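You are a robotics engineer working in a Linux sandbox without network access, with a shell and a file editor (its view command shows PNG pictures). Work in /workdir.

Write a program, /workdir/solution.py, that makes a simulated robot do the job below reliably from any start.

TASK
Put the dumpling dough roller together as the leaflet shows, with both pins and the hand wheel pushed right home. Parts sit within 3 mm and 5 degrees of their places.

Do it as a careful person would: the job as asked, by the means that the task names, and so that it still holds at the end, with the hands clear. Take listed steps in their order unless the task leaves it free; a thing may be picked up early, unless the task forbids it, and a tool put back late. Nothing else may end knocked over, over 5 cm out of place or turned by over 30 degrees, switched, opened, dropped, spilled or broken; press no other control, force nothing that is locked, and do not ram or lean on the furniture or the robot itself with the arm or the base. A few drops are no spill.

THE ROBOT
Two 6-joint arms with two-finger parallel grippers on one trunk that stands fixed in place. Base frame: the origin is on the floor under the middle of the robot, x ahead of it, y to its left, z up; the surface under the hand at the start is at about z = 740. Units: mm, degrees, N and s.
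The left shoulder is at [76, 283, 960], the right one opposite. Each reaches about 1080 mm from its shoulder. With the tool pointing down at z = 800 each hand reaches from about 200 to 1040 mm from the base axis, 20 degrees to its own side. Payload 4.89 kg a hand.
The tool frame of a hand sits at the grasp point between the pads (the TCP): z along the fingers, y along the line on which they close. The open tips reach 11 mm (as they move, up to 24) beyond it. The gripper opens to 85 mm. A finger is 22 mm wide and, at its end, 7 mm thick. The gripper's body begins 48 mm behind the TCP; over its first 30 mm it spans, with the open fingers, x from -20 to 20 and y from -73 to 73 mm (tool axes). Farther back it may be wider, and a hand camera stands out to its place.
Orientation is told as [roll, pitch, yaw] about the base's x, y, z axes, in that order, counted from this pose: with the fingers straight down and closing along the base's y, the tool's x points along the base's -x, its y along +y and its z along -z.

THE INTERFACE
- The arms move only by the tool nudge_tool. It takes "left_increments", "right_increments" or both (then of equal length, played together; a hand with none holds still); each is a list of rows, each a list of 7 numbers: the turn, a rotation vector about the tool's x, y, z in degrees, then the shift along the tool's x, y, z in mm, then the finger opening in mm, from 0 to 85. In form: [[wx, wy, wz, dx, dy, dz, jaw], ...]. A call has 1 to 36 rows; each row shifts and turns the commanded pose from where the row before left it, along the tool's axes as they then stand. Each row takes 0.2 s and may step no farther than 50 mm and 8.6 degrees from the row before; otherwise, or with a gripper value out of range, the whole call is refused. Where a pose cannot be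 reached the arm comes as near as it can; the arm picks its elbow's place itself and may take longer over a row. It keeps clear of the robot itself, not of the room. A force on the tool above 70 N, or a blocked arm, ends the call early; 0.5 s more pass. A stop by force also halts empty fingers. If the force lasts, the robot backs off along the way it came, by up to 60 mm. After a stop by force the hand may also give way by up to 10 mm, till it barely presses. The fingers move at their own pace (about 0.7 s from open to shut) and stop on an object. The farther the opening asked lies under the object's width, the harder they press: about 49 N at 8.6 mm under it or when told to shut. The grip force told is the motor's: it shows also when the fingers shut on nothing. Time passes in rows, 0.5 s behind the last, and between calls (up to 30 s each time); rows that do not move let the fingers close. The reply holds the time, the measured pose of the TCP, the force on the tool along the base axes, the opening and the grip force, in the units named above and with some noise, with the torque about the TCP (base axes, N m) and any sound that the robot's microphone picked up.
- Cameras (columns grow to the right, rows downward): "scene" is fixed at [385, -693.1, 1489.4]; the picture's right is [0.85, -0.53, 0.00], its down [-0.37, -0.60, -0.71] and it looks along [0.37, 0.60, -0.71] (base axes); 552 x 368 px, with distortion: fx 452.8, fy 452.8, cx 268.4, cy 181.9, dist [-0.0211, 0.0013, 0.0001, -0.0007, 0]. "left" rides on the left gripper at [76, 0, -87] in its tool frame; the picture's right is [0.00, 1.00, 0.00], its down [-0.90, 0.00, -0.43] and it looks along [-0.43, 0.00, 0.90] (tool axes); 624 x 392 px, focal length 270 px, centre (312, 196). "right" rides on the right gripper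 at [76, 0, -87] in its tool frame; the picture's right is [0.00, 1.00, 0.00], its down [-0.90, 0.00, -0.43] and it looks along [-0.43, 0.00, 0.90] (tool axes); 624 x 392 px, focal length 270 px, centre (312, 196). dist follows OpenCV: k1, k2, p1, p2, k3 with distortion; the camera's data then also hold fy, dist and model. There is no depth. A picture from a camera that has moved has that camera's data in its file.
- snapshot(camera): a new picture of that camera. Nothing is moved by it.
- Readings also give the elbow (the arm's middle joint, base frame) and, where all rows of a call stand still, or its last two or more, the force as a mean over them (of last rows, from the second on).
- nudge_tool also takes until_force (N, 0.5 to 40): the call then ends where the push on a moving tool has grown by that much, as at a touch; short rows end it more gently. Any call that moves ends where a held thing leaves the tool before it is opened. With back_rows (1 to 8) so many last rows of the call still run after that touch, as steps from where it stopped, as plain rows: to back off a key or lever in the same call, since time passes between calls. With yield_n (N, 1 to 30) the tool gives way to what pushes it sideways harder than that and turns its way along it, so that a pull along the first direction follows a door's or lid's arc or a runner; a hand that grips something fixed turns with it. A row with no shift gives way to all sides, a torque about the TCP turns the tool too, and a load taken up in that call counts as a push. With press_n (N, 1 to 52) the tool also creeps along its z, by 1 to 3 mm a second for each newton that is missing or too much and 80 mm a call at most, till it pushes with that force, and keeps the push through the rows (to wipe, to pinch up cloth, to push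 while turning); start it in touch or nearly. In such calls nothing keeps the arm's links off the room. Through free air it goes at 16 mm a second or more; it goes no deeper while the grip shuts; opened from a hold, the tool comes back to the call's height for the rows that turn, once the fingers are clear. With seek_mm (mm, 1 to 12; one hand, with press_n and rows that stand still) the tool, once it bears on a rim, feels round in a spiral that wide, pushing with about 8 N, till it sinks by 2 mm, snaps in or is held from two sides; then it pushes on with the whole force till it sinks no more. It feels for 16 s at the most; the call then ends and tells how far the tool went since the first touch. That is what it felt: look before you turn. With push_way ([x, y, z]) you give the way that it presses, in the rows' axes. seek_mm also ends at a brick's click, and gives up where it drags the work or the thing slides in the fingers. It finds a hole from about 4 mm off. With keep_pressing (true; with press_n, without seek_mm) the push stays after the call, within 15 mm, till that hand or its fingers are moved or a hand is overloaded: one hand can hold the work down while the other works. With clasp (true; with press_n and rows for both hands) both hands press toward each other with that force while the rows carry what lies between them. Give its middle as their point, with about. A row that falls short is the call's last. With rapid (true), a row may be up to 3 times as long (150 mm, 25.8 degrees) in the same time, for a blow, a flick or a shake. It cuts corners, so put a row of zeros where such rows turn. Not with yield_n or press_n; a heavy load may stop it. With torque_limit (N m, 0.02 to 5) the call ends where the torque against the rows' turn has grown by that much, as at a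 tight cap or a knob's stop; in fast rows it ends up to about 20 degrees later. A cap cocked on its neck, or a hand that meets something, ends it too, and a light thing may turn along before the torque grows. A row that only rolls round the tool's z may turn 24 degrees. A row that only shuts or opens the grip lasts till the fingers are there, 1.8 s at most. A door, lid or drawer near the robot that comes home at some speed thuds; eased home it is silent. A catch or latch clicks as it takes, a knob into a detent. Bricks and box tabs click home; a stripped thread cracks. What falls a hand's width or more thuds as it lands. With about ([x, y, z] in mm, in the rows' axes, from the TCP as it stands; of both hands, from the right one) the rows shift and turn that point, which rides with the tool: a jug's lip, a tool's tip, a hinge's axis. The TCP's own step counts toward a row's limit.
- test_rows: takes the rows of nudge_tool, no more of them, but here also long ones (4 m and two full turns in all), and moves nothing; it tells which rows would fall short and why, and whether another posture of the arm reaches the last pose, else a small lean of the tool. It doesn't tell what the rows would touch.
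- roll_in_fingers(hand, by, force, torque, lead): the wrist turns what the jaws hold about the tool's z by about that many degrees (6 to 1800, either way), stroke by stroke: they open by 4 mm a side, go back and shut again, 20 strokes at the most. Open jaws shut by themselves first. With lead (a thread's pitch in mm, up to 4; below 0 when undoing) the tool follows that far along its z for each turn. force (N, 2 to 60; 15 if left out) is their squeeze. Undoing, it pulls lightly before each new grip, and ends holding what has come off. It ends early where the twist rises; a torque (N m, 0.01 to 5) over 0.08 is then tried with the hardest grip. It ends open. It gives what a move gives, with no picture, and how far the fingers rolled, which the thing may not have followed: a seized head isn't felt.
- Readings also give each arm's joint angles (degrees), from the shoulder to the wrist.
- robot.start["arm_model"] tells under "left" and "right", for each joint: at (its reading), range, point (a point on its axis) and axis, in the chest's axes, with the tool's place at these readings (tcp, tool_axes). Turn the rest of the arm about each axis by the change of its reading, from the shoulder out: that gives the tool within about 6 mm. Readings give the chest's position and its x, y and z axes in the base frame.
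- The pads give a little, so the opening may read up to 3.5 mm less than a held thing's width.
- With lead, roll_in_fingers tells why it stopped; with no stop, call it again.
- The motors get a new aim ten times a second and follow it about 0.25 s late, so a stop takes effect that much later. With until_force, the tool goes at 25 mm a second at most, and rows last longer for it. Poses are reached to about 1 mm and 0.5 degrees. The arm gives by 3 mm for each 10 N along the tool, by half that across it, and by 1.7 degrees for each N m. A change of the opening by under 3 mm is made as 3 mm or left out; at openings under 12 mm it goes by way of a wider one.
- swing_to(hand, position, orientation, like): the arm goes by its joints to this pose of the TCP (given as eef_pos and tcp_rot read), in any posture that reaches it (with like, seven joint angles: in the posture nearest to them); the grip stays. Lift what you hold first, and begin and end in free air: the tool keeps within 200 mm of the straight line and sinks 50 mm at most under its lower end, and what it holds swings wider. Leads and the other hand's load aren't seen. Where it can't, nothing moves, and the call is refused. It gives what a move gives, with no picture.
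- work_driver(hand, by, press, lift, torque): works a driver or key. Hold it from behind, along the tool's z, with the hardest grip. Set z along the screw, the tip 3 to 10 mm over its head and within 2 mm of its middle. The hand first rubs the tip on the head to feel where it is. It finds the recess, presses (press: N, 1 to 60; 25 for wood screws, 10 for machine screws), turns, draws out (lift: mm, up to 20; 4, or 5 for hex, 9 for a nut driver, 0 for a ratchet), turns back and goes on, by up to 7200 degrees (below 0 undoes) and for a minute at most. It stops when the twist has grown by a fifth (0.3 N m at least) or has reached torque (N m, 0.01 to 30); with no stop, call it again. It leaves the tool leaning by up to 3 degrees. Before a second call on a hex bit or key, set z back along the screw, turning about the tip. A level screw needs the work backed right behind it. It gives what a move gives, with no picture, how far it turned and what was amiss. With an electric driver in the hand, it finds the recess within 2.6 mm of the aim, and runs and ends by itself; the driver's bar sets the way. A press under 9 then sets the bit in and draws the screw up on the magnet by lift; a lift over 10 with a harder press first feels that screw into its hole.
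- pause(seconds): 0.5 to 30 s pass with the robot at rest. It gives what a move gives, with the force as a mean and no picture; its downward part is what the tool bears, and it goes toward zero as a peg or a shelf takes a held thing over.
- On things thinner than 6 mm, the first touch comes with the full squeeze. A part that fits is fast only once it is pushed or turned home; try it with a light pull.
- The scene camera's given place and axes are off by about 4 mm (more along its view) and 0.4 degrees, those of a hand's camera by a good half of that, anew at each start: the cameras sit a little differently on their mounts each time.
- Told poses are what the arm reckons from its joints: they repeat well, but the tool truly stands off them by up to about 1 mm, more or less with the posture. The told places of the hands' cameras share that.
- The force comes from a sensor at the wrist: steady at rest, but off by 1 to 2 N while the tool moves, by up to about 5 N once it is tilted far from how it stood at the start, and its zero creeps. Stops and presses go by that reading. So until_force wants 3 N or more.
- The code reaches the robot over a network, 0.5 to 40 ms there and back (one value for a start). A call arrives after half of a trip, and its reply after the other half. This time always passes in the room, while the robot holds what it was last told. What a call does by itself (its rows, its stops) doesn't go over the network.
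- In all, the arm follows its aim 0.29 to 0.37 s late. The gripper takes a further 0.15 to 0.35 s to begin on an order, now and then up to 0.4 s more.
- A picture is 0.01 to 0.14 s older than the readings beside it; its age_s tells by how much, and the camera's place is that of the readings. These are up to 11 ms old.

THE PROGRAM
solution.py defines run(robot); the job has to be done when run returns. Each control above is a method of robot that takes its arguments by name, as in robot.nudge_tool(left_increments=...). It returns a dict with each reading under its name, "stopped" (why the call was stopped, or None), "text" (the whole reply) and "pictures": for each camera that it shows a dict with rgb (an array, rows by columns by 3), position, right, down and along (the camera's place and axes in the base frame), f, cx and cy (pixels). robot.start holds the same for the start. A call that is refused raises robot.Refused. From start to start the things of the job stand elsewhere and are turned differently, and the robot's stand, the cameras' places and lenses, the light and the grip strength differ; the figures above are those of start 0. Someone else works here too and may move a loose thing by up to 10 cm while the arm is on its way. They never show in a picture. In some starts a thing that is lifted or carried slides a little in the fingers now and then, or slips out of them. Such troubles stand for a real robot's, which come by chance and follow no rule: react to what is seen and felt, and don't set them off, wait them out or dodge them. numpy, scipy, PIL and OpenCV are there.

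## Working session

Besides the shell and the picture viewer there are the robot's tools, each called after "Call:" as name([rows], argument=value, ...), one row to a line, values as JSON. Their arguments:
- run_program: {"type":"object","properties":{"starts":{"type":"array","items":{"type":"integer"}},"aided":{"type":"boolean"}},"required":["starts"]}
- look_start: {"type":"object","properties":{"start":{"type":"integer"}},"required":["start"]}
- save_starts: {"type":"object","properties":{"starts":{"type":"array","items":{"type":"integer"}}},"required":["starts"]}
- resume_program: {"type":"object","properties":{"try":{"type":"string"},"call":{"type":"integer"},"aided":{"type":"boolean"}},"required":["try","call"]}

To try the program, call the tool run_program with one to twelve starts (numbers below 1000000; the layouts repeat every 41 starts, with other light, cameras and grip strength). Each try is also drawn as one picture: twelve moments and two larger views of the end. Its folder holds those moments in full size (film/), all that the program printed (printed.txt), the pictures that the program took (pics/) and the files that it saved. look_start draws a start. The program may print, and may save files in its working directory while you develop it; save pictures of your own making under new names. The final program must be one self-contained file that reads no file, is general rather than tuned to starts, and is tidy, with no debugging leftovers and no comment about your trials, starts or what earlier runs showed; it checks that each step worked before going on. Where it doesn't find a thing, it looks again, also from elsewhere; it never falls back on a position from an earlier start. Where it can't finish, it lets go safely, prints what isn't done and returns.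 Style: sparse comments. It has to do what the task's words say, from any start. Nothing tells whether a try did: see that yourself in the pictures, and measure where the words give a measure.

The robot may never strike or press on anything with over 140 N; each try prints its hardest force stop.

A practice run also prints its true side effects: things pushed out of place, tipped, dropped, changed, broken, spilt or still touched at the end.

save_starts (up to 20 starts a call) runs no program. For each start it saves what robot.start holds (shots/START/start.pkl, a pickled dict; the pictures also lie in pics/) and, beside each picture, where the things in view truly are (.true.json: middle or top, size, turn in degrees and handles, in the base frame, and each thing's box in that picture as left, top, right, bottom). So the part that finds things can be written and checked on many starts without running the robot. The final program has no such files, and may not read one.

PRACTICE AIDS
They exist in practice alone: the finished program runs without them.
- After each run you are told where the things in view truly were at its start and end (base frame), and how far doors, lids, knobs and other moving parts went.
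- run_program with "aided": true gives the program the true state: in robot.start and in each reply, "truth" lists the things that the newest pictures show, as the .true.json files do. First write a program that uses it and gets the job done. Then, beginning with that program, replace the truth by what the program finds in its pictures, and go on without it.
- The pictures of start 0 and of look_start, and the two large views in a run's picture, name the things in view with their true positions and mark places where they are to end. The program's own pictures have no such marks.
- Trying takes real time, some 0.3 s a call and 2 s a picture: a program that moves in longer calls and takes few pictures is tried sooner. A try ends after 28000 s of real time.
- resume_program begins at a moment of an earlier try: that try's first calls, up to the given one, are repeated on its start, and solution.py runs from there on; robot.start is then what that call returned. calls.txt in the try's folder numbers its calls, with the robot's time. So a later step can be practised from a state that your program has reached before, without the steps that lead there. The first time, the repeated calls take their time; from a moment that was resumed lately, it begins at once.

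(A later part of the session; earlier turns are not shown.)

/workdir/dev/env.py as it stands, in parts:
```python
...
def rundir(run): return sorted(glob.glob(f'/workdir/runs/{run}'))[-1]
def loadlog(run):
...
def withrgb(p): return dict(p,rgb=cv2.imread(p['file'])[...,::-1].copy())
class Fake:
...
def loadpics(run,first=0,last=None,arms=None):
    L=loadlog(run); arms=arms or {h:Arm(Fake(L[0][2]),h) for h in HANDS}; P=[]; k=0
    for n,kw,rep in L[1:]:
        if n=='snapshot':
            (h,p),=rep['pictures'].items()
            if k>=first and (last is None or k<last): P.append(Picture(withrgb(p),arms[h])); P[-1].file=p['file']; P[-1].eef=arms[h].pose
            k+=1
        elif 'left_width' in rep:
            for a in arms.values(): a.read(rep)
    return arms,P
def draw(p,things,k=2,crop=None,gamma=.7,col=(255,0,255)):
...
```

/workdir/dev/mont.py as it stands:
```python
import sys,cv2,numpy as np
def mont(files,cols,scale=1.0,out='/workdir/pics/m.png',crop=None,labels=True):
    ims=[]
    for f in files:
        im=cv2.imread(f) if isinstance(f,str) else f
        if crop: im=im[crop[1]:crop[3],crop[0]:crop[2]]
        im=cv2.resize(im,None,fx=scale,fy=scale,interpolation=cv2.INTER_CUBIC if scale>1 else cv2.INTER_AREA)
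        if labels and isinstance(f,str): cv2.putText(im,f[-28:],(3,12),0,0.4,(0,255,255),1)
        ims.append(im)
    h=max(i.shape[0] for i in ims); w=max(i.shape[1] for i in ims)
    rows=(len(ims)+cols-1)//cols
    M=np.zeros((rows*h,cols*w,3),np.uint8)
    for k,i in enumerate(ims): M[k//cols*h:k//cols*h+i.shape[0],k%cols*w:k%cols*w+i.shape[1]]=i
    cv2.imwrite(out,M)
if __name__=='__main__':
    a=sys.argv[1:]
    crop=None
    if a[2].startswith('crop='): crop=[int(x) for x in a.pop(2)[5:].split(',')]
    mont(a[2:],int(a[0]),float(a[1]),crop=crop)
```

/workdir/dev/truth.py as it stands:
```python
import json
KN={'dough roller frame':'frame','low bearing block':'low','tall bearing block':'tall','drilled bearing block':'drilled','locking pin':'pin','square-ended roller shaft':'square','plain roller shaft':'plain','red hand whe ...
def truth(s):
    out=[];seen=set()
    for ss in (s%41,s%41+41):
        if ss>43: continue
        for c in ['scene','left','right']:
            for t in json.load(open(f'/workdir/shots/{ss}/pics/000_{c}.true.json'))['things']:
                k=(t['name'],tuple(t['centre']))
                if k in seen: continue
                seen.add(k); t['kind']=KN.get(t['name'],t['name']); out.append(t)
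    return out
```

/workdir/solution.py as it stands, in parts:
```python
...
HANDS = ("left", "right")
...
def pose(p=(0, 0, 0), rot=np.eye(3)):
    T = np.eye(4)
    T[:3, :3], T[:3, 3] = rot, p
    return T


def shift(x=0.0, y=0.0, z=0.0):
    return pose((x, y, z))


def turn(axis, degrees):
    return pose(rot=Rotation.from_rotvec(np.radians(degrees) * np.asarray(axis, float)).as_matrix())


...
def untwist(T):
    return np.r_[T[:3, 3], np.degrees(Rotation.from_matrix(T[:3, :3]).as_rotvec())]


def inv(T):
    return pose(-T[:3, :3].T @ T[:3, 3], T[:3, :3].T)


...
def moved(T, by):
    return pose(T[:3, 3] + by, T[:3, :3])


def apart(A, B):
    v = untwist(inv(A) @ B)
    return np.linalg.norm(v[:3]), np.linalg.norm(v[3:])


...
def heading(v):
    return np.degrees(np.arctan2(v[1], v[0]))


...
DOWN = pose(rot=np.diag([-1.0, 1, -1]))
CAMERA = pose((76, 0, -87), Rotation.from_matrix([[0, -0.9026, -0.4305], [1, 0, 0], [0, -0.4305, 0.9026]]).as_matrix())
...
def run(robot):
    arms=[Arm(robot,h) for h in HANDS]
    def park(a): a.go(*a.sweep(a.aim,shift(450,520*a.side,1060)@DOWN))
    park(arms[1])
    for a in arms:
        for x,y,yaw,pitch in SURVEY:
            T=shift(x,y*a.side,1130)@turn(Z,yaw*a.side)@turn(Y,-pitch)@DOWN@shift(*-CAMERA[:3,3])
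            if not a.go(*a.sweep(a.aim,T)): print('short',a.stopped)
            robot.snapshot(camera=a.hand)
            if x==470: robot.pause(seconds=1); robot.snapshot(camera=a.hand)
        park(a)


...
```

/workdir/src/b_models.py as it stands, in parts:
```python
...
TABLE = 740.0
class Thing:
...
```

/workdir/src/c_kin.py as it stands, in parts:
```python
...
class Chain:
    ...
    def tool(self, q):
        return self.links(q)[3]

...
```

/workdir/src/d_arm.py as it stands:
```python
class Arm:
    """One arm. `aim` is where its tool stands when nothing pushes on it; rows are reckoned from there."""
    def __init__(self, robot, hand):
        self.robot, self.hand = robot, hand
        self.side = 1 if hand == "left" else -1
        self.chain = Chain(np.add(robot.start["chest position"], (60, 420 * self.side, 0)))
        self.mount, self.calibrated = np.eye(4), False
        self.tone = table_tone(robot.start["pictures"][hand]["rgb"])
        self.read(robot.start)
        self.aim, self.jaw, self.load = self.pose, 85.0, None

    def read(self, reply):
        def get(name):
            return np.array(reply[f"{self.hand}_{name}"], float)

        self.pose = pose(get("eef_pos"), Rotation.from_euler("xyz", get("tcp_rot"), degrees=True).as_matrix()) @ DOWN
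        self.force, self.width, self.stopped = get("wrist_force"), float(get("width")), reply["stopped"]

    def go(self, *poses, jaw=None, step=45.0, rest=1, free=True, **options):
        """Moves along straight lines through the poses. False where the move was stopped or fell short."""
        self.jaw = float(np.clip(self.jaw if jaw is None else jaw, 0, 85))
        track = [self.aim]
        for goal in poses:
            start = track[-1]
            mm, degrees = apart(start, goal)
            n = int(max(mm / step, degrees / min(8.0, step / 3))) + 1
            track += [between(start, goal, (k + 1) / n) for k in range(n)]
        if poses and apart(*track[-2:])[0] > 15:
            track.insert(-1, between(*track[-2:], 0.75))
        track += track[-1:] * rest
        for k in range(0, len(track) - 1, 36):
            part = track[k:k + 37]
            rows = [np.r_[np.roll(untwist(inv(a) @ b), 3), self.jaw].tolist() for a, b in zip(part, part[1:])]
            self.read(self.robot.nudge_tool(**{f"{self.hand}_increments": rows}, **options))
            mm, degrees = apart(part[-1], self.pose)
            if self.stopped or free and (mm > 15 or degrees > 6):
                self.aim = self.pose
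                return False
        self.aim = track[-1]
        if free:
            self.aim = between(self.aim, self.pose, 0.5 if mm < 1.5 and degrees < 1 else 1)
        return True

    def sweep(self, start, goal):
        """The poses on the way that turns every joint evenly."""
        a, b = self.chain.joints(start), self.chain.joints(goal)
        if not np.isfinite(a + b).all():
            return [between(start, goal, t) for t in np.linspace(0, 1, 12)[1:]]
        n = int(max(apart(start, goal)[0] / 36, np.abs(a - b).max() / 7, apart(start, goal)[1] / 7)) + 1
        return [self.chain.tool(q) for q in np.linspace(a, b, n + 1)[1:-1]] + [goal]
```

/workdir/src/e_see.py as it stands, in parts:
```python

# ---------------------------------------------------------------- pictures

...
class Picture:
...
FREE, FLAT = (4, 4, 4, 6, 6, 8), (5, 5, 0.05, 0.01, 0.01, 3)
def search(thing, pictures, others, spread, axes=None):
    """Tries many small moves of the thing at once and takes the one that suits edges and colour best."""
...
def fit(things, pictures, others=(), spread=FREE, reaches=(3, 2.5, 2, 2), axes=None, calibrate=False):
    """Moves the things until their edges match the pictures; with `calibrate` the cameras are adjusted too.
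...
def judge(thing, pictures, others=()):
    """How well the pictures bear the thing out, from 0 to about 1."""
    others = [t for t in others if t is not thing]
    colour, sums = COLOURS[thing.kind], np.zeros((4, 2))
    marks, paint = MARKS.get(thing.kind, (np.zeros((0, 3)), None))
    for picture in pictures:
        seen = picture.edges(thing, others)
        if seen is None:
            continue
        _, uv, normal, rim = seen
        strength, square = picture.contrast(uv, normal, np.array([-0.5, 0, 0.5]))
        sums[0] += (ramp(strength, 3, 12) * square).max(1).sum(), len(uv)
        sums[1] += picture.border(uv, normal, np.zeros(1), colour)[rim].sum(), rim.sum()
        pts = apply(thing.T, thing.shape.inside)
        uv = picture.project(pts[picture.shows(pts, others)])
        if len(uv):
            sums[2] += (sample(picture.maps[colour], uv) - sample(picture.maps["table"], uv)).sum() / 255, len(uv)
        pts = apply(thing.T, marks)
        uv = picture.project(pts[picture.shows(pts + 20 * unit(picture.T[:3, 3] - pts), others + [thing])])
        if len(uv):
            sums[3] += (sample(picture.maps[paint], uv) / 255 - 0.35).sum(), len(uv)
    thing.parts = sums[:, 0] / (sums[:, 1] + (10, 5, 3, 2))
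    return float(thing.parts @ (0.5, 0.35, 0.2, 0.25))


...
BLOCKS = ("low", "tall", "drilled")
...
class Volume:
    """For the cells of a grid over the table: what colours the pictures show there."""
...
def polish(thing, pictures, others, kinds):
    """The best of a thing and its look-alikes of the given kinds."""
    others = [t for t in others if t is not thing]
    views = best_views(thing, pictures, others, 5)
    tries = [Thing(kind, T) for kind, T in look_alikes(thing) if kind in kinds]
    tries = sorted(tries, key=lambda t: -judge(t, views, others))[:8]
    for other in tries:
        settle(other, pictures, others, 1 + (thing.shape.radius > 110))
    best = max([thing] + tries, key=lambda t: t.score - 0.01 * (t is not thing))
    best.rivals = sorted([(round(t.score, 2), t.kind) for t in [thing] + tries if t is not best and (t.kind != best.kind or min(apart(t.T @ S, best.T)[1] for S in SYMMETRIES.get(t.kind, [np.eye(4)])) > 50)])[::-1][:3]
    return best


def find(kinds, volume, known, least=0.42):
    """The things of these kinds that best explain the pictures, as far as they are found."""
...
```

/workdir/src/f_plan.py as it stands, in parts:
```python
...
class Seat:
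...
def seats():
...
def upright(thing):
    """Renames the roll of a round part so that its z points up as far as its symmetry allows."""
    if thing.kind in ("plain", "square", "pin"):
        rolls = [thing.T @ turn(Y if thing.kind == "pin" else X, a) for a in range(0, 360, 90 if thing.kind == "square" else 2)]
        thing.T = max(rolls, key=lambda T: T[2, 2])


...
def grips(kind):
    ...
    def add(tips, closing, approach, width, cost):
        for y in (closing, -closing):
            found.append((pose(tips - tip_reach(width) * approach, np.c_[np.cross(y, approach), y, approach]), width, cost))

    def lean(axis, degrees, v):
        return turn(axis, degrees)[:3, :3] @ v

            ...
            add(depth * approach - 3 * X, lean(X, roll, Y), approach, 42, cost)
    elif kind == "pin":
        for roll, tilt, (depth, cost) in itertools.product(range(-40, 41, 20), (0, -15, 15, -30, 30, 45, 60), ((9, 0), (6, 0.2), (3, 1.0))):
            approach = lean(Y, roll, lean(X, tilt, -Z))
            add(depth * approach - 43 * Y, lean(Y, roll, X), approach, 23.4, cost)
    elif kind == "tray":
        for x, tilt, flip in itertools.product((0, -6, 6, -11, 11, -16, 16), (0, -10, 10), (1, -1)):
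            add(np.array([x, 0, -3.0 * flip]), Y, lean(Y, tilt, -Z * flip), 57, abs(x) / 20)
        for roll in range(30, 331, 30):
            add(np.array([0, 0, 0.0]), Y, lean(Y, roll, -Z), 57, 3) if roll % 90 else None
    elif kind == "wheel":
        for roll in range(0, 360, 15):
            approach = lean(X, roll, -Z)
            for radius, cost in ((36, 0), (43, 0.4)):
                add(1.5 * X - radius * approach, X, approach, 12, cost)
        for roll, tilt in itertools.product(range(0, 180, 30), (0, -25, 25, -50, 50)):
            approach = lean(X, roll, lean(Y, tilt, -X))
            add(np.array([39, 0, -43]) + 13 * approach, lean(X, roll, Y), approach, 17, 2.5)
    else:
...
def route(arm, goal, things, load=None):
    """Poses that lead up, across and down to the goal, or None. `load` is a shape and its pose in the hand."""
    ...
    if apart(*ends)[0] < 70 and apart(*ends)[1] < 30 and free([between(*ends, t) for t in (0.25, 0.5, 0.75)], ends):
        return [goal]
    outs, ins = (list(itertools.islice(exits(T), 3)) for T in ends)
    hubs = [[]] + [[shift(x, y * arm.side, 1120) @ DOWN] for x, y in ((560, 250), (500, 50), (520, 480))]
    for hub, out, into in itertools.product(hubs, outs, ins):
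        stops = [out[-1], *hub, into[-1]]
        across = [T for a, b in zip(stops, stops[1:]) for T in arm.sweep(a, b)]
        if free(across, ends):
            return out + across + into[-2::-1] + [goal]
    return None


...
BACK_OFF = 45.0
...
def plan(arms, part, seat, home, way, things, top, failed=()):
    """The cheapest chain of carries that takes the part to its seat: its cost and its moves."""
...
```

```bash
cd /workdir; python3 - <<'E'
import re
s=open('src/d_arm.py').read()
s=s.replace('''        self.mount, self.calibrated = np.eye(4), False
''','''        self.mount, self.skew, self.calibrated = np.eye(4), np.eye(4), False
''')
s=s.replace('''        self.aim, self.jaw, self.load = self.pose, 85.0, None
''','''        self.aim, self.jaw, self.load, self.hold = self.pose, 85.0, None, None
''')
s=s.replace('''        self.pose = pose(get("eef_pos"), Rotation.from_euler("xyz", get("tcp_rot"), degrees=True).as_matrix()) @ DOWN
''','''        self.told = pose(get("eef_pos"), Rotation.from_euler("xyz", get("tcp_rot"), degrees=True).as_matrix()) @ DOWN
        self.pose = self.told @ self.skew
''')
s=s.replace('''    def go(self''','''    def look(self):
        """Takes a picture; from then on the tool's pose is reckoned as that picture has it."""
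        picture = Picture(self.robot.snapshot(camera=self.hand)["pictures"][self.hand], self)
        self.skew = inv(self.told) @ picture.tool
        self.aim, self.pose = self.aim @ inv(self.pose) @ picture.tool, picture.tool
        if self.load:
            self.load.T = self.pose @ self.hold
        return picture

    def go(self''')
open('src/d_arm.py','w').write(s)
s=open('src/f_plan.py').read()
s=s.replace("return out + across + into[-2::-1] + [goal]","return out + out[-1:] + across + into[::-1] + [goal]")
s=s.replace('''        for roll in range(30, 331, 30):
            add(np.array([0, 0, 0.0]), Y, lean(Y, roll, -Z), 57, 3) if roll % 90 else None
''','''        for roll in (30, 60, 120, 150, 210, 240, 300, 330):
            add(np.zeros(3), Y, lean(Y, roll, -Z), 57, 3)
''')
open('src/f_plan.py','w').write(s)
s=open('src/e_see.py').read()
s=s.replace('''    thing.parts = sums[:, 0] / (sums[:, 1] + (10, 5, 3, 2))
    return float(thing.parts @ (0.5, 0.35, 0.2, 0.25))''','''    thing.parts = sums[:, 0] / (sums[:, 1] + (10, 5, 3, 2))  #DEV
    return float(sums[:, 0] / (sums[:, 1] + (10, 5, 3, 2)) @ (0.5, 0.35, 0.2, 0.25))''')
s=s.replace("> 50)])[::-1][:3]\n","> 50)])[::-1][:3]  #DEV\n")
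open('src/e_see.py','w').write(s)
E
cat > dev/build.py <<'E'
import sys,glob
def source(main=None):
    fs=sorted(glob.glob('/workdir/src/*.py'))
    return ''.join(open(f).read() for f in fs)+(open(main).read() if main else '')
if __name__=='__main__':
    a=sys.argv[1:]
    s=source()
    if a and a[0]=='dev': s+=open('/workdir/dev/hook.py').read()+''.join(open(f).read() for f in a[1:])
    else: s=''.join(l for l in s.splitlines(True) if not l.rstrip().endswith('#DEV'))
    compile(s,'solution.py','exec'); open('/workdir/solution.py','w').write(s); print(s.count('\n'),'lines')
E
cat > dev/hook.py <<'E'


_calls = [0, 0, 0.0]
def note(*a):
    def f(v):
        if isinstance(v, np.ndarray): return str(np.round(untwist(v) if v.shape == (4, 4) else v, 1).tolist()).replace(', ', ' ')
        return f'{v:.2f}' if isinstance(v, (float, np.floating)) else str(v)
    with open('notes.txt', 'a') as o: o.write(f'c{_calls[0]} p{_calls[1]} t{_calls[2]:.0f} ' + ' '.join(map(f, a)) + '\n')
def keep(job, name):
    import pickle
    things = [{k: v for k, v in vars(t).items() if k != 'shape'} for t in job.things]
    at = lambda t: job.things.index(t) if t in job.things else None
    arms = [{k: at(v) if k == 'load' else v for k, v in vars(a).items() if k not in ('robot', 'chain')} for a in job.arms]
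    with open('states.pkl', 'ab') as f: pickle.dump(dict(name=name, call=_calls[0], things=things, arms=arms, top=job.top, seats=[at(s.part) for s in job.seats]), f)
class _Log:
    def __init__(s, r): s.r, s.start, s.Refused, s.log = r, r.start, r.Refused, []; s.put('start', {}, r.start)
    def put(s, n, kw, rep):
        import pickle
        rep = dict(rep, pictures={c: {k: v for k, v in p.items() if k != 'rgb'} for c, p in (rep.get('pictures') or {}).items()})
        with open('log.pkl', 'ab') as f: pickle.dump((n, kw, rep), f)
    def __getattr__(s, n):
        def call(**kw):
            rep = getattr(s.r, n)(**kw); s.put(n, kw, rep)
            _calls[0] += 1; _calls[1] += n == 'snapshot'; _calls[2] = rep.get('time', _calls[2])
            return rep
        return call
_run = run
def run(robot):
    try: _run(_Log(robot))
    except Exception:
        import traceback; note(traceback.format_exc()); print('crashed')
E
cat > src/g_bench.py <<'E'


# ---------------------------------------------------------------- knowing the bench

SURVEY = [(470, 440, 0, 0), (680, 620, -90, 0), (740, 470, 0, 15), (640, 330, 90, 0),
          (660, 30, 90, 0), (740, 160, -10, 15), (680, 340, -90, 0), (450, 130, 0, 0)]
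GROUPS = (["wheel", "green", "yellow"], 2 * list(BLOCKS), ["square", "plain", "tray"], ["pin", "pin"])
IN_HAND = (2, 0.6, 2, 0.6, 4, 0.6)


class Trouble(Exception):
    """A step did not go as planned."""


class Bench:
    """The two arms and what is known of the things before them."""

    def __init__(self, robot):
        self.arms = [Arm(robot, hand) for hand in HANDS]
        self.things, self.top, self.seats = [], None, seats()

    @property
    def frame(self):
        return next(t for t in self.things if t.kind == "frame")

    def besides(self, *things):
        return [t for t in self.things if t not in things]

    def travel(self, arm, goal):
        way = route(arm, goal, self.besides(arm.load), arm.load and (arm.load.shape, arm.hold))
        if way is None:
            raise Trouble("no free way for the arm")
        if not arm.go(*way, step=30 if arm.load else 45):
            note("travel stopped", arm.stopped, arm.pose, arm.force)  #DEV
            raise Trouble("the arm was stopped on its way")

    def park(self, arm):
        home = shift(450, 520 * arm.side, 1060) @ DOWN
        if apart(arm.aim, home)[0] > 20:
            self.travel(arm, home)

    def tour(self):
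        """Pictures of the whole bench from above."""
        pictures = []
        for arm, other in (self.arms, self.arms[::-1]):
            self.park(other)
            for k, (x, y, yaw, pitch) in enumerate(SURVEY):
                T = shift(x, y * arm.side, 1130) @ turn(Z, yaw * arm.side) @ turn(Y, -pitch) @ DOWN @ pose(-CAMERA[:3, 3])
                if k == 0:
                    self.travel(arm, T)
                else:
                    arm.go(*arm.sweep(arm.aim, T), jaw=85)
                pictures.append(arm.look())
        return pictures

    def survey(self):
        pictures = self.tour()
        volume = Volume(pictures)
        fixed, self.top = [], volume.top
        for kinds in (["leaflet"], ["frame"], ["board", "board"]):
            fixed += find(kinds, volume, fixed)
        fit(fixed, pictures, [], FLAT, (6, 5, 4, 3, 2.5, 2, 2), calibrate=True)
        fixed[2:] = [Thing(f"{hand} board", shift(*b.T[:2, 3], TABLE) @ turn(Z, heading(b.T[:2, 0]) % 180 - 180))
                     for hand, b in zip(HANDS, sorted(fixed[2:], key=lambda b: -b.T[1, 3]))]
        volume, parts = Volume(pictures, fixed, self.top), []
        for kinds in GROUPS:
            parts += find(kinds, Volume(pictures, fixed + parts, self.top) if "pin" in kinds else volume, fixed + parts)
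        self.things = fixed + parts
        fit(self.things, pictures, [], [FLAT] * len(fixed) + [(3,) * 6] * len(parts), (2.5, 2, 2, 2), calibrate=True)
        for arm in self.arms:
            arm.calibrated = True
        note("survey", [(t.kind, round(t.score, 2)) for t in self.things], *[a.mount for a in self.arms])  #DEV

    def sight(self, thing, picture, spread, axes=None):
        """Fits the thing to a close picture and tells how well it is borne out."""
        others = self.besides(thing)
        search(thing, [picture], others, np.array(spread), axes)
        fit([thing], [picture], others, spread, (2.5, 2, 1.5, 1.5), axes)
        return judge(thing, [picture], others)

    def sight_load(self, arm, picture):
        """Measures how the held part sits in the fingers."""
        before = arm.hold  #DEV
        score = self.sight(arm.load, picture, IN_HAND, picture.tool)
        arm.hold = inv(picture.tool) @ arm.load.T
        note("  load", score, arm.hold @ inv(before))  #DEV
        return score

    def sight_frame(self, picture):
        """The frame's pose as this picture has it."""
        frame, others = Thing("frame", self.frame.T), self.besides(self.frame)
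        search(frame, [picture], others, np.array((2, 2, 1, 0.1, 0.1, 1)))
        fit([frame], [picture], others, (1.5, 1.5, 1, 0.15, 0.15, 0.6), (2.5, 2, 1.5, 1.5))
        score = judge(frame, [picture], others)
        note("  frame", score, inv(self.frame.T) @ frame.T)  #DEV
        return frame.T
E
cat > src/h_job.py <<'E'


# ---------------------------------------------------------------- the job

class Job(Bench):
    def pick(self, move, part):
        arm = move.arm
        self.travel(arm, part.T @ move.G @ shift(z=-BACK_OFF))
        arm.go(jaw=move.opening)
        before = part.T
        score = self.sight(part, arm.look(), (1.5, 1.5, 1.5, 1.5, 1.5, 2))
        note("  pick", score, inv(before) @ part.T)  #DEV
        grip = part.T @ move.G
        above = grip @ shift(z=8 - BACK_OFF)
        arm.go(above)
        if not arm.go(grip, until_force=7):
            note("  pick stopped", arm.stopped, inv(grip) @ arm.pose, arm.force)  #DEV
            arm.go(above)
            raise Trouble("the fingers met something")
        arm.go(jaw=move.width - 12, rest=2, free=False)
        note("  closed", arm.width, move.width, inv(grip) @ arm.pose, arm.force)  #DEV
        if not -4.5 < arm.width - move.width < 2:
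            arm.go(jaw=move.opening, rest=2)
            arm.go(above)
            raise Trouble("the grip missed")
        arm.load, arm.hold = part, inv(move.G)
        if not arm.go(moved(arm.aim, 30 * Z), step=8):
            raise Trouble("the part could not be lifted")
        note("  lifted", arm.width, arm.force)  #DEV

    def let_go(self, arm, opening, back):
        part = arm.load
        part.T, arm.load = arm.pose @ arm.hold, None
        arm.go(jaw=opening, rest=3, free=False)
        arm.go(arm.aim @ back, step=12)

    def lay_down(self, move):
        arm = move.arm
        self.travel(arm, moved(move.target, 30 * Z) @ inv(arm.hold))
        self.sight_load(arm, arm.look())
        part, down = arm.load, move.target @ inv(arm.hold)
        arm.go(moved(down, 12 * Z))
        arm.go(moved(down, -8 * Z), until_force=4, step=3, free=False)
        note("  laid", inv(move.target) @ arm.pose @ arm.hold, arm.force)  #DEV
        self.let_go(arm, move.width + 10, shift(z=-BACK_OFF))
        score = self.sight(part, arm.look(), FREE)
        note("  lies", score, inv(move.target) @ part.T)  #DEV

    def insert(self, move, seat):
        arm, part = move.arm, move.arm.load
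        inside = inv(self.frame.T) @ move.target
        self.travel(arm, self.frame.T @ moved(inside, -seat.travel * seat.way) @ inv(arm.hold))
        for attempt in range(5):
            for _ in range(3):
                picture = arm.look()
                self.sight_load(arm, picture)
                F = self.sight_frame(picture)
                hover = F @ moved(inside, -seat.travel * seat.way) @ inv(arm.hold)
                mm, degrees = apart(arm.pose, hover)
                arm.go(hover, rest=2)
                if mm < 2 and degrees < 1:
                    break
            beyond = 0 if move.short else 6
            arm.go(F @ moved(inside, (beyond - move.short) * seat.way) @ inv(arm.hold), until_force=6, step=10, free=False)
            left = (inside[:3, 3] - (inv(F) @ arm.pose @ arm.hold)[:3, 3]) @ seat.way
            note("  in", left, move.short, arm.stopped and arm.stopped[:30], F[:3, :3].T @ arm.force, inv(F @ inside) @ arm.pose @ arm.hold)  #DEV
            if seat.kind == "pin" and left < 20:
                arm.go(F @ moved(inside, 12 * seat.way) @ inv(arm.hold), until_force=30, step=2, free=False)
                left = (inside[:3, 3] - (inv(F) @ arm.pose @ arm.hold)[:3, 3]) @ seat.way
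                note("  pushed", left, arm.stopped, F[:3, :3].T @ arm.force, inv(F @ inside) @ arm.pose @ arm.hold)  #DEV
                break
            if left < move.short + 2:
                break
            arm.go(hover, step=10)
        else:
            raise Trouble("the part does not go in")
        self.let_go(arm, move.width + 5, move.back)
        picture = arm.look()
        F = self.sight_frame(picture)
        part.T = F @ inside
        score = self.sight(part, picture, np.r_[1 + 4 * np.abs(seat.way), 1, 1, 1], pose(part.middle, F[:3, :3]))
        note("  seated", score, inv(F @ inside) @ part.T)  #DEV
        part.T, part.built, seat.part = self.frame.T @ inside, True, part

    def fill(self, seat):
        failed = []
        for _ in range(6):
            keep(self, seat.name)  #DEV
            options = []
            for part in self.things:
                if part.kind == seat.kind and not part.built:
                    upright(part)
                    options.append((*plan(self.arms, part, seat, self.frame.T @ seat.T, self.frame.T[:3, :3] @ seat.way,
                                          self.things, self.top, failed), part))
            cost, moves, part = min(options, key=lambda option: option[0])
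            if not moves:
                raise Trouble("no grip serves")
            move = moves[0]
            note(seat.name, cost, len(moves), move.arm.hand, "at", part.T[:3, 3], "G", move.G, "short", move.short)  #DEV
            self.park(*[arm for arm in self.arms if arm is not move.arm])
            self.pick(move, part)
            if move.short is None:
                self.lay_down(move)
            else:
                return self.insert(move, seat)


def run(robot):
    job = Job(robot)
    job.survey()
    try:
        for seat in job.seats:
            job.fill(seat)
    except Trouble as trouble:
        note("TROUBLE", trouble)  #DEV
        print(trouble)
    keep(job, "end")  #DEV
E
python3 dev/build.py dev
```

```text
1371 lines
```

Call:
run_program(starts=[36], aided=true)

```text
start 36: the program ran to its end; ended at 400 s after 191 calls; force stops 0; side effects: roller top0 is still touched; picture: runs/013_start36/film.png
truly, at the start (base frame, mm): dough roller frame middle [795.0, 0.0, 813.0], turned -90.0 degrees; low bearing block middle [677.0, 365.0, 755.0], turned -90.0 degrees; tall bearing block middle [677.0, 290.0, 769.0], turned -90.0 degrees; drilled bearing block middle [677.0, 215.0, 762.0], turned -90.0 degrees; locking pin middle [543.0, -340.0, 749.0], turned 101.0 degrees; low bearing block middle [792.0, 421.0, 753.0], turned -75.0 degrees; tall bearing block middle [771.0, 332.0, 769.0], turned 136.0 degrees; drilled bearing block middle [914.0, -96.0, 755.0], turned 116.0 degrees; locking pin middle [698.0, -388.0, 767.0], turned -90.0 degrees; square-ended roller shaft middle [830.0, 289.0, 776.0], turned -90.0 degrees; plain roller shaft middle [961.0, 322.0, 767.0], turned -176.0 degrees; red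 hand wheel middle [847.0, -383.0, 806.0], turned -90.0 degrees; flour tray middle [543.0, -237.0, 752.0], turned -82.0 degrees; yellow guard plate middle [795.0, -225.0, 806.0], turned -90.0 degrees; green outlet plate middle [885.0, -225.0, 806.0], turned -90.0 degrees; grey parts board middle [795.0, 290.0, 758.0], turned -90.0 degrees
truly, at the end (base frame, mm): dough roller frame middle [795.0, 0.0, 813.0], turned -90.0 degrees; tall bearing block middle [795.0, -56.0, 834.0], turned -90.0 degrees; drilled bearing block middle [794.0, 56.0, 911.0], turned -89.0 degrees; locking pin middle [543.0, -340.0, 749.0], turned 101.0 degrees; low bearing block middle [795.0, -56.0, 804.0], turned -90.0 degrees; tall bearing block middle [795.0, 56.0, 834.0], turned 90.0 degrees; drilled bearing block middle [914.0, -96.0, 755.0], turned 116.0 degrees; locking pin middle [698.0, -388.0, 767.0], turned -90.0 degrees; square-ended roller shaft middle [795.0, -9.0, 812.0], turned -90.0 degrees; plain roller shaft middle [796.0, 6.0, 856.0], turned -90.0 degrees; red hand wheel middle [847.0, -383.0, 806.0], turned -90.0 degrees; flour tray middle [795.0, 0.0, 760.0], turned 90.0 degrees; yellow guard plate middle [795.0, -225.0, 806.0], turned -90.0 degrees; green outlet plate middle [885.0, -225.0, 806.0], turned -90.0 degrees; leaflet middle [1071.0, -9.0, 873.0], turned -91.0 degrees; grey parts board middle [795.0, 290.0, 758.0], turned -90.0 degrees
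the part does not go in
```

```bash
cd /workdir; cat runs/013_start36/notes.txt
```

```text
c34 p16 t67 survey [('leaflet', 0.85), ('frame', 0.79), ('left board', 0.0), ('right board', 0.0), ('wheel', 0.91), ('yellow', 0.9), ('green', 0.88), ('tall', np.float64(0.75)), ('low', np.float64(0.74)), ('drilled', np.float64(0.73)), ('low', np.float64(0.71)), ('tall', np.float64(0.7)), ('drilled', np.float64(0.7)), ('square', np.float64(0.71)), ('plain', 0.65), ('tray', 0.62), ('pin', np.float64(0.8)), ('pin', 0.8)] [-1.4 -1.2 0.8 0.1 0.3 -0.2] [-1.8 0.6 0.6 -0.0 0.2 -0.4]
c34 p16 t67 flour tray 0.55 1 left at [543.4 -237.0 751.8] G [-11.0 0.0 16.5 0.0 180.0 0.0] short 0
c38 p17 t110   pick 0.69 [0.9 0.6 0.6 -0.7 0.6 -0.3]
c41 p17 t116   closed 58.00 57 [-0.4 -0.2 0.0 0.3 -0.2 -0.0] [0.6 0.2 0.4]
c42 p17 t118   lifted 58.00 [0.1 0.0 -1.0]
c45 p18 t128   load 0.65 [1.2 0.4 -1.8 0.6 0.5 -0.1]
c45 p18 t128   frame 0.69 [1.3 -0.4 1.1 -0.0 -0.1 -0.2]
c47 p19 t129   load 0.66 [-0.1 0.5 1.7 0.9 -1.8 0.3]
c47 p19 t129   frame 0.69 [1.4 -0.3 1.0 -0.1 -0.1 -0.1]
c49 p20 t131   load 0.67 [-0.8 -0.3 -0.2 -0.4 0.9 -0.4]
c49 p20 t131   frame 0.70 [1.2 -0.3 1.1 -0.0 -0.0 -0.1]
c51 p20 t139   in 3.33 0 stopped in row 16 (left hand): [0.5 0.8 0.2] [-0.1 -0.1 3.3 0.0 0.2 -0.1]
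c53 p21 t143   load 0.68 [0.3 -0.2 0.5 -0.2 -0.8 -0.1]
c53 p21 t143   frame 0.69 [1.2 -0.3 0.8 -0.1 -0.0 -0.1]
c55 p21 t151   in 0.38 0 stopped in row 17 (left hand): [-0.3 -0.3 1.3] [0.2 0.5 0.4 0.1 -0.4 0.0]
c58 p22 t154   frame 0.76 [0.9 -0.3 1.2 -0.1 -0.1 -0.1]
c58 p22 t154   seated 0.68 [1.5 0.2 -2.1 -0.7 -0.2 -0.4]
c58 p22 t154 low block on the gear side 2.60 1 left at [677.1 365.1 756.2] G [0.0 0.0 22.5 127.3 -127.3 0.0] short 16
c61 p23 t164   pick 0.74 [0.4 0.7 -1.3 -1.1 -1.7 0.5]
c64 p23 t169   closed 25.20 24.80 [-0.2 -0.3 0.0 -0.1 -0.0 -0.1] [0.2 0.2 0.4]
c65 p23 t171   lifted 25.20 [0.1 -0.3 -1.4]
c67 p24 t178   load 0.73 [-0.3 0.5 0.0 0.9 1.5 0.4]
c67 p24 t178   frame 0.90 [0.6 -0.4 0.7 -0.1 -0.0 -0.0]
c69 p25 t180   load 0.74 [-0.4 -0.1 0.3 -0.7 -0.0 -0.3]
c69 p25 t180   frame 0.92 [0.5 -0.3 0.9 -0.1 -0.0 -0.0]
c71 p25 t182   in 89.51 16 stopped in row 3 (left hand):  [-0.3 0.1 1.1] [-0.0 0.1 89.5 -0.1 0.0 0.1]
c73 p26 t184   load 0.74 [-0.3 -0.1 -0.3 -0.0 1.0 0.2]
c73 p26 t184   frame 0.91 [0.5 -0.5 0.6 -0.1 -0.0 -0.1]
c75 p27 t185   load 0.75 [-0.2 -0.1 -0.2 -0.0 0.5 0.1]
c75 p27 t185   frame 0.91 [0.3 -0.5 0.7 -0.1 -0.0 -0.1]
c77 p27 t191   in 16.17 16 None [0.2 0.0 -0.6] [-0.1 0.6 16.2 0.2 -0.2 -0.2]
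c80 p28 t194   frame 0.93 [0.5 -0.5 0.6 -0.1 -0.0 -0.0]
c80 p28 t194   seated 0.33 [2.3 0.2 -5.7 -0.9 -1.2 0.5]
c80 p28 t194 low block on the wheel side 2.83 1 left at [790.8 420.8 754.2] G [0.0 0.0 22.5 127.3 -127.3 0.0] short 16
c83 p29 t202   pick 0.71 [-0.3 2.0 -1.5 0.6 -2.5 -0.4]
c86 p29 t207   closed 25.20 24.80 [-0.2 0.0 0.5 0.1 -0.1 -0.3] [0.0 0.4 0.8]
c87 p29 t209   lifted 25.20 [-0.5 0.3 -1.0]
c90 p30 t218   load 0.70 [-0.6 0.3 -1.2 -0.1 2.2 0.0]
c90 p30 t218   frame 0.93 [0.1 -0.7 0.5 -0.1 0.1 -0.0]
c92 p31 t220   load 0.74 [0.6 -0.1 0.4 0.0 -1.4 0.3]
c92 p31 t220   frame 0.93 [0.1 -0.5 0.6 -0.1 0.1 -0.0]
c94 p32 t221   load 0.73 [0.6 0.1 -1.9 0.6 -0.5 0.2]
c94 p32 t221   frame 0.94 [0.0 -0.5 0.6 -0.1 0.1 -0.0]
c96 p32 t227   in 16.20 16 None [0.0 0.2 -0.8] [0.2 0.0 16.2 0.2 0.1 -0.1]
c99 p33 t230   frame 0.93 [0.2 -0.2 0.8 -0.1 0.1 -0.0]
c99 p33 t230   seated 0.29 [0.4 0.0 0.8 -0.1 0.1 0.3]
c99 p33 t230 square-ended roller 0.00 1 left at [830.0 298.3 776.3] G [-3.0 0.0 10.0 0.0 180.0 0.0] short 0
c102 p34 t238   pick 0.70 [0.6 0.5 1.5 -0.7 0.8 -0.1]
c105 p34 t243   closed 41.20 42 [0.0 0.0 0.3 -0.1 0.3 0.0] [0.4 -0.1 0.5]
c106 p34 t245   lifted 41.20 [0.0 0.2 -4.7]
c108 p35 t252   load 0.61 [-0.0 0.3 -0.4 -0.2 -0.9 0.0]
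c108 p35 t252   frame 0.83 [1.3 -0.4 0.9 -0.0 -0.1 -0.1]
c110 p36 t253   load 0.61 [0.0 -0.0 0.1 0.1 0.1 -0.0]
c110 p36 t253   frame 0.81 [1.3 -0.4 1.3 -0.1 -0.1 -0.0]
c112 p36 t260   in 1.13 0 stopped in row 13 (left hand): [0.8 0.1 -1.7] [-1.1 -0.2 1.1 -0.2 0.3 0.2]
c115 p37 t263   frame 0.83 [1.3 -0.5 0.6 -0.1 -0.1 -0.1]
c115 p37 t263   seated 0.70 [-0.7 -0.2 0.9 0.2 0.4 0.1]
c115 p37 t263 tall block on the gear side 0.00 1 left at [770.8 331.9 770.0] G [-0.0 0.0 28.5 127.3 127.3 -0.0] short 0
c118 p38 t272   pick 0.67 [-0.5 -0.6 -0.8 -0.4 -0.1 -0.2]
c121 p38 t277   closed 25.20 24.80 [-0.3 -0.1 -0.4 0.0 -0.0 -0.0] [0.2 0.0 0.3]
c122 p38 t279   lifted 25.20 [0.2 -0.2 -3.2]
c124 p39 t285   load 0.78 [0.4 0.2 0.5 -0.1 -0.2 0.3]
c124 p39 t285   frame 0.91 [0.4 -0.4 0.7 -0.1 0.0 -0.0]
c126 p39 t291   in -0.25 0 stopped in row 11 (left hand): [0.2 -0.3 -1.6] [-0.1 -0.6 -0.2 -0.0 -0.0 0.1]
c129 p40 t294   frame 0.92 [0.4 -0.4 0.9 -0.1 0.0 -0.1]
c129 p40 t294   seated 0.66 [0.1 -0.2 -0.3 0.4 -0.4 0.7]
c129 p40 t294 tall block on the wheel side 0.22 1 left at [676.9 289.8 769.3] G [-0.0 -7.6 28.3 -119.3 119.3 15.7] short 0
c132 p41 t300   pick 0.80 [0.1 0.1 -0.2 -0.5 0.7 0.3]
c135 p41 t306   closed 25.20 24.80 [-0.2 -0.6 0.4 -0.1 0.2 0.2] [1.6 -0.2 1.5]
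c136 p41 t307   lifted 25.20 [0.8 -1.0 -2.4]
c138 p42 t315   load 0.75 [-0.6 0.3 0.3 0.2 -0.6 0.4]
c138 p42 t315   frame 0.90 [-0.1 -1.0 0.2 -0.1 0.0 -0.1]
c140 p43 t316   load 0.76 [-0.0 0.1 0.1 0.2 -0.1 0.1]
c140 p43 t316   frame 0.90 [0.0 -0.9 0.4 -0.0 0.0 -0.0]
c142 p43 t322   in -0.82 0 stopped in row 11 (left hand): [0.9 1.1 -1.0] [-0.4 0.9 -0.8 0.0 -0.1 0.1]
c145 p44 t326   frame 0.90 [0.0 -1.2 0.6 -0.1 -0.0 -0.0]
c145 p44 t326   seated 0.67 [0.5 -0.1 -0.1 0.8 -0.7 -0.5]
c145 p44 t326 plain roller 0.37 1 left at [955.0 322.1 767.9] G [-0.4 0.0 9.7 178.5 0.0 -23.5] short 0
c148 p45 t332   pick 0.52 [-0.7 0.8 -0.7 -1.3 0.5 -0.2]
c151 p45 t337   closed 41.20 42 [-0.1 0.1 0.3 0.1 -0.0 0.3] [1.2 -1.2 0.6]
c152 p45 t339   lifted 41.20 [1.3 -0.8 -4.0]
c154 p46 t346   load 0.54 [-0.1 0.3 -1.4 -0.4 1.2 -0.4]
c154 p46 t346   frame 0.90 [0.8 -2.2 0.4 -0.2 -0.0 -0.0]
c156 p47 t347   load 0.56 [0.2 0.0 -0.0 0.0 -0.1 -0.0]
c156 p47 t347   frame 0.93 [1.0 -2.0 0.2 -0.2 -0.0 -0.0]
c158 p47 t352   in 0.96 0 stopped in row 8 (left hand):  [1.7 0.9 -2.1] [0.4 0.8 0.7 -0.0 0.1 0.0]
c161 p48 t356   frame 0.91 [1.0 -1.8 0.1 -0.2 -0.1 -0.0]
c161 p48 t356   seated 0.66 [1.1 0.5 1.2 -0.8 -0.5 -0.1]
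c161 p48 t356 drilled block on the gear side 0.65 1 left at [676.8 215.0 762.7] G [-0.0 0.0 26.5 127.3 -127.3 0.0] short 4
c164 p49 t364   pick 0.85 [0.1 0.4 -0.2 -0.2 0.6 0.1]
c167 p49 t369   closed 25.20 24.80 [0.2 0.1 0.3 0.1 0.4 -0.1] [0.5 0.2 -0.4]
c168 p49 t371   lifted 25.20 [0.1 -0.3 -2.2]
c170 p50 t377   load 0.86 [-1.2 0.2 0.3 -0.1 0.4 0.5]
c170 p50 t377   frame 0.90 [0.5 -0.4 0.8 -0.0 -0.1 -0.0]
c172 p50 t380   in 30.61 4 stopped in row 3 (left hand):  [0.4 0.6 0.8] [-0.5 -0.1 30.6 -0.1 -0.4 0.2]
c174 p51 t381   load 0.86 [0.1 0.0 -0.1 0.1 0.1 0.1]
c174 p51 t381   frame 0.90 [0.4 -0.7 0.8 -0.1 -0.0 0.0]
c176 p51 t384   in 13.86 4 stopped in row 4 (left hand):  [0.8 0.0 -2.0] [-0.1 0.3 13.9 0.1 0.3 0.1]
c178 p52 t386   load 0.86 [-0.0 0.0 0.1 0.1 -0.2 0.1]
c178 p52 t386   frame 0.90 [0.8 -0.6 0.8 -0.1 -0.1 -0.1]
c180 p52 t389   in 30.41 4 stopped in row 3 (left hand):  [0.5 -0.5 0.7] [0.2 0.2 30.4 -0.3 -0.2 -0.1]
c182 p53 t390   load 0.87 [0.0 -0.0 0.0 -0.0 -0.0 -0.1]
c182 p53 t390   frame 0.92 [0.6 -0.7 0.6 -0.1 -0.0 -0.0]
c184 p53 t393   in 29.24 4 stopped in row 3 (left hand):  [0.3 0.5 -1.6] [0.4 0.4 29.2 0.2 0.1 0.1]
c186 p54 t394   load 0.85 [0.4 0.1 -0.6 0.2 -0.2 -0.1]
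c186 p54 t394   frame 0.89 [0.5 -0.4 0.7 -0.1 -0.0 0.0]
c188 p55 t396   load 0.85 [-0.4 -0.1 0.7 0.0 0.8 0.2]
c188 p55 t396   frame 0.91 [0.5 -0.2 1.0 -0.0 -0.0 0.0]
c190 p55 t398   in 30.53 4 stopped in row 3 (left hand):  [0.5 0.4 0.6] [0.1 0.3 30.5 0.0 0.2 -0.1]
c191 p55 t400 TROUBLE the part does not go in
```

```bash
cd /workdir; cat >> dev/env.py <<'E'
def states(run):
    out=[]
    with open(rundir(run)+'/states.pkl','rb') as f:
        while True:
            try: out.append(pickle.load(f))
            except EOFError: break
    return out
def revive(st,start):
    job=Job.__new__(Job); job.things=[]; job.top=st['top']; job.seats=seats(); job.arms=[Arm(start,h) for h in HANDS]
    for d in st['things']: t=Thing(d['kind'],d['T']); vars(t).update(d); job.things.append(t)
    for a,d in zip(job.arms,st['arms']): vars(a).update(d); a.load=None if d['load'] is None else job.things[d['load']]
    for s,i in zip(job.seats,st['seats']): s.part=None if i is None else job.things[i]
    return job
def note(*a): print(*[untwist(v).round(1) if isinstance(v,np.ndarray) and v.shape==(4,4) else round(v,2) if isinstance(v,float) else v for v in a])
def scene(run,name,pics):
    """job at the last state called name; pictures by number p (as in notes)"""
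    L=loadlog(run); S=states(run); st=S[name] if isinstance(name,int) else [s for s in S if s['name'].startswith(name)][-1]; job=revive(st,Fake(L[0][2])); P={}; k=0
    for n,kw,rep in L[1:]:
        if n=='snapshot':
            k+=1; (h,p),=rep['pictures'].items()
            if k in pics: P[k]=Picture(withrgb(p),job.arms[HANDS.index(h)]); P[k].file=p['file']; P[k].truth=rep.get('truth'); P[k].told_eef=P[k].arm.told
        elif 'left_width' in rep:
            for a in job.arms: a.read(rep)
    return job,[P[k] for k in pics]
E
cat > /tmp/a.py <<'E'
exec(open('/workdir/dev/env.py').read())
job,P=scene('013_start36','end',[51,55])
arm=job.arms[0]; ims=[]
for p in P:
    arm.load.T=p.tool@arm.hold; job.sight_load(arm,p); F=job.sight_frame(p); job.frame.T=F
    ims.append(draw(p,[job.frame,arm.load],3,(200,110,430,390),gamma=1))
    print([(t['name'],t['centre'],t['yaw'],t['tilt']) for t in p.truth['things'] if 'dril' in t['name'] or 'frame' in t['name']] if isinstance(p.truth,dict) else p.truth[:1], arm.load.T[:3,3],F[:3,3])
cv2.imwrite('/workdir/pics/m.png',np.hstack(ims))
L=loadlog('013_start36')
for i in (172,176): print(L[i][2]['text'][:900])
E
python3 /tmp/a.py
```

```text
  load 0.86 [ 0.1 -0.  -0.1 -0.2 -0.5 -0.1]
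  frame 0.9 [ 0.4 -0.7  0.8 -0.1 -0.   0. ]
[{'name': 'dough roller frame', 'centre': [795.0, 0.0, 813.0], 'size': [140.0, 150.0, 147.0], 'yaw': -90.0, 'tilt': 0, 'foot_top_z': [740.0, 887.0]}] [795.25  55.94 911.57] [794.91  -0.14 740.84]
  load 0.86 [-0.2  0.1  0.3  0.1  0.4 -0.1]
  frame 0.91 [ 0.2  0.4  0.1  0.  -0.  -0. ]
[{'name': 'dough roller frame', 'centre': [795.0, 0.0, 813.0], 'size': [140.0, 150.0, 147.0], 'yaw': -90.0, 'tilt': 0, 'foot_top_z': [740.0, 887.0]}] [794.97  56.37 911.07] [795.3   -0.29 740.95]
time: 379.6
left_eef_pos: [792.9, 56.3, 930.5]
left_tcp_rot: [-0.4, -0.4, 0.8]
left_wrist_force: [0.6, -0.4, 0.8]
left_torque: [0.03, 0.06, 0.0]
left_width: 25.2
left_gripper_force: 48.4
left_joint angles: [16.9, 48.7, 0.0, 51.5, 100.7, 89.8, 17.7]
left_elbow: [363.1, 321.1, 1241.0]
right_eef_pos: [450.2, -520.3, 1059.8]
right_tcp_rot: [0.1, 0.0, -0.1]
right_wrist_force: [0.3, -0.4, 0.3]
right_torque: [0.04, 0.01, 0.03]
right_width: 85.1
right_gripper_force: 0.0
right_joint angles: [-33.9, -14.4, 0.0, 114.6, 100.2, 89.9, -33.8]
right_elbow: [-23.9, -355.0, 1372.0]
left joints allow a turn about the tool's z of: [190.0, -150.0]
chest position: [0.2, -0.0, 959.9]
chest axes: [[1.0, 0.0, 0.0], [0.0, 1.0, 0.0], [0.0, 0.0, 1.0]]
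stopped in row 3 (left hand): the force on the tool changed by as much as was asked; the commanded pose now lies on the row's line, as far along as the tool got
time: 384.1
left_eef_pos: [793.2, 55.7, 913.6]
left_tcp_rot: [0.3, -0.6, 0.8]
left_wrist_force: [0.0, -0.8, -2.0]
left_torque: [0.07, 0.0, -0.01]
left_width: 25.2
left_gripper_force: 47.5
left_joint angles: [17.2, 49.4, 0.0, 52.7, 102.6, 90.4, 17.9]
left_elbow: [366.0, 318.1, 1236.9]
right_eef_pos: [450.3, -520.3, 1059.7]
right_tcp_rot: [0.1, 0.0, -0.1]
right_wrist_force: [0.4, -0.5, 0.1]
right_torque: [0.07, 0.03, 0.02]
right_width: 85.1
right_gripper_force: 0.0
right_joint angles: [-33.9, -14.4, 0.0, 114.6, 100.2, 89.9, -33.9]
right_elbow: [-23.9, -355.0, 1372.0]
left joints allow a turn about the tool's z of: [190.0, -150.0]
chest position: [0.3, -0.0, 959.9]
chest axes: [[1.0, 0.0, -0.0001], [0.0, 1.0, 0.0], [0.0001, 0.0, 1.0]]
stopped in row 4 (left hand): the force on the tool changed by as much as was asked; the commanded pose now lies on the row's line, as far along as the tool g
```

View /workdir/pics/m.png

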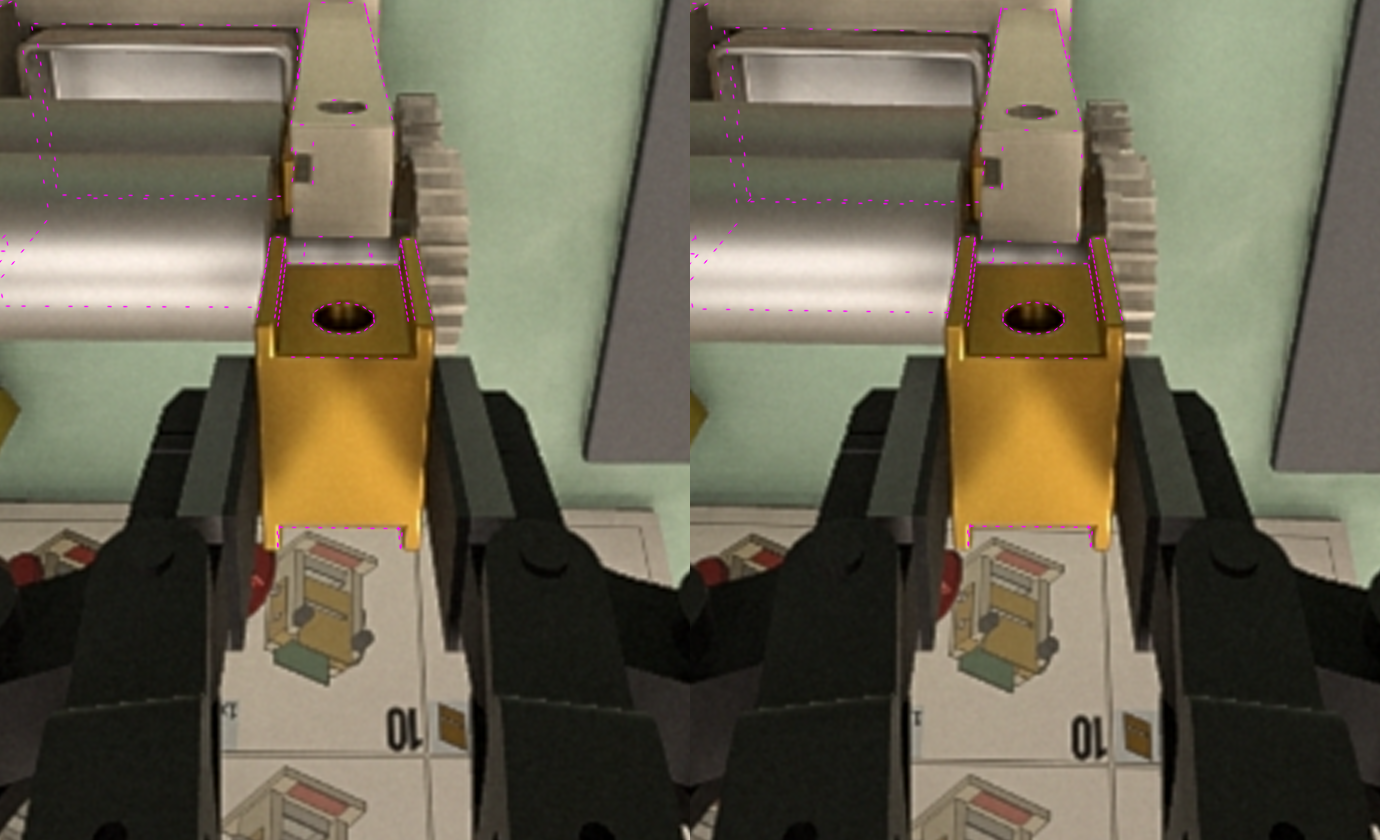

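```bash
cd /workdir; sed -n '1,3p;160,164p' runs/013_start36/calls.txt | cut -c1-200
cat > dev/resume.py <<'E'
"""python3 dev/resume.py run state(name|index) [extra.py]: builds a solution that goes on from a kept state"""
exec(open('/workdir/dev/env.py').read())
import base64,subprocess
run,name=sys.argv[1:3]; S=states(run)
st=S[int(name)] if name.lstrip('-').isdigit() else [s for s in S if s['name'].startswith(name)][0]
open('/tmp/resume_main.py','w').write(f'''
_job_init = Job.__init__
def _init(job, robot):
    import pickle, base64
    st = pickle.loads(base64.b64decode({base64.b64encode(pickle.dumps(st))!r}))
    _calls[0] = st['call']
    robot.start = dict(robot.start, pictures={{h: dict(rgb=np.zeros((240, 8, 3), np.uint8)) for h in HANDS}})
    _job_init(job, robot); job.top = st['top']
    for d in st['things']: t = Thing(d['kind'], d['T']); vars(t).update(d); job.things.append(t)
    for a, d in zip(job.arms, st['arms']): vars(a).update(d); a.load = None if d['load'] is None else job.things[d['load']]
    for s, i in zip(job.seats, st['seats']): s.part = None if i is None else job.things[i]
    job.survey = lambda first=[1], s=job.survey: first.pop() if first else s()
Job.__init__ = _init
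''')
subprocess.run(['python3','/workdir/dev/build.py','dev','/tmp/resume_main.py']+sys.argv[3:],cwd='/workdir'); print('resume',rundir(run).split('/')[-1],'call',st['call'],st['name'])
E
python3 - <<'E'
s=open('/workdir/src/h_job.py').read()
s=s.replace('''            if seat.kind == "pin" and left < 20:
''','''            if left > move.short + 2 and not (seat.kind == "pin" and left < 20):
                arm.feel(F[:3, :3] @ seat.way, 10, 2)
                left = (inside[:3, 3] - (inv(F) @ arm.pose @ arm.hold)[:3, 3]) @ seat.way
                note("  felt", left, arm.stopped, F[:3, :3].T @ arm.force, inv(F @ inside) @ arm.pose @ arm.hold)  #DEV
            if seat.kind == "pin" and left < 20:
''')
s=s.replace('''        for seat in job.seats:
            job.fill(seat)
''','''        for seat in job.seats:
            if not seat.part:
                job.fill(seat)
''')
open('/workdir/src/h_job.py','w').write(s)
s=open('/workdir/src/d_arm.py').read()
s=s.replace('''    def sweep(self''','''    def feel(self, way, force, width):
        """Feels round for the opening that the held part has missed and presses it in."""
        rows = {f"{self.hand}_increments": [[0.0] * 6 + [self.jaw]] * 2}
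        reply = self.robot.nudge_tool(**rows, press_n=force, seek_mm=width, push_way=(way @ self.pose[:3, :3]).tolist())
        note("  text", reply["text"].split("\\n")[-1])  #DEV
        self.read(reply)
        self.aim = self.pose

    def sweep(self''')
open('/workdir/src/d_arm.py','w').write(s)
E
python3 dev/resume.py 013_start36 "drilled block on the gear"
```

```text
1 4.2 s nudge_tool
2 6.6 s nudge_tool
3 6.6 s snapshot
160 355.5 s nudge_tool
161 355.6 s snapshot
162 362.7 s nudge_tool
163 364.0 s nudge_tool
164 364.0 s snapshot
1397 lines
resume 013_start36 call 161 drilled block on the gear side
```

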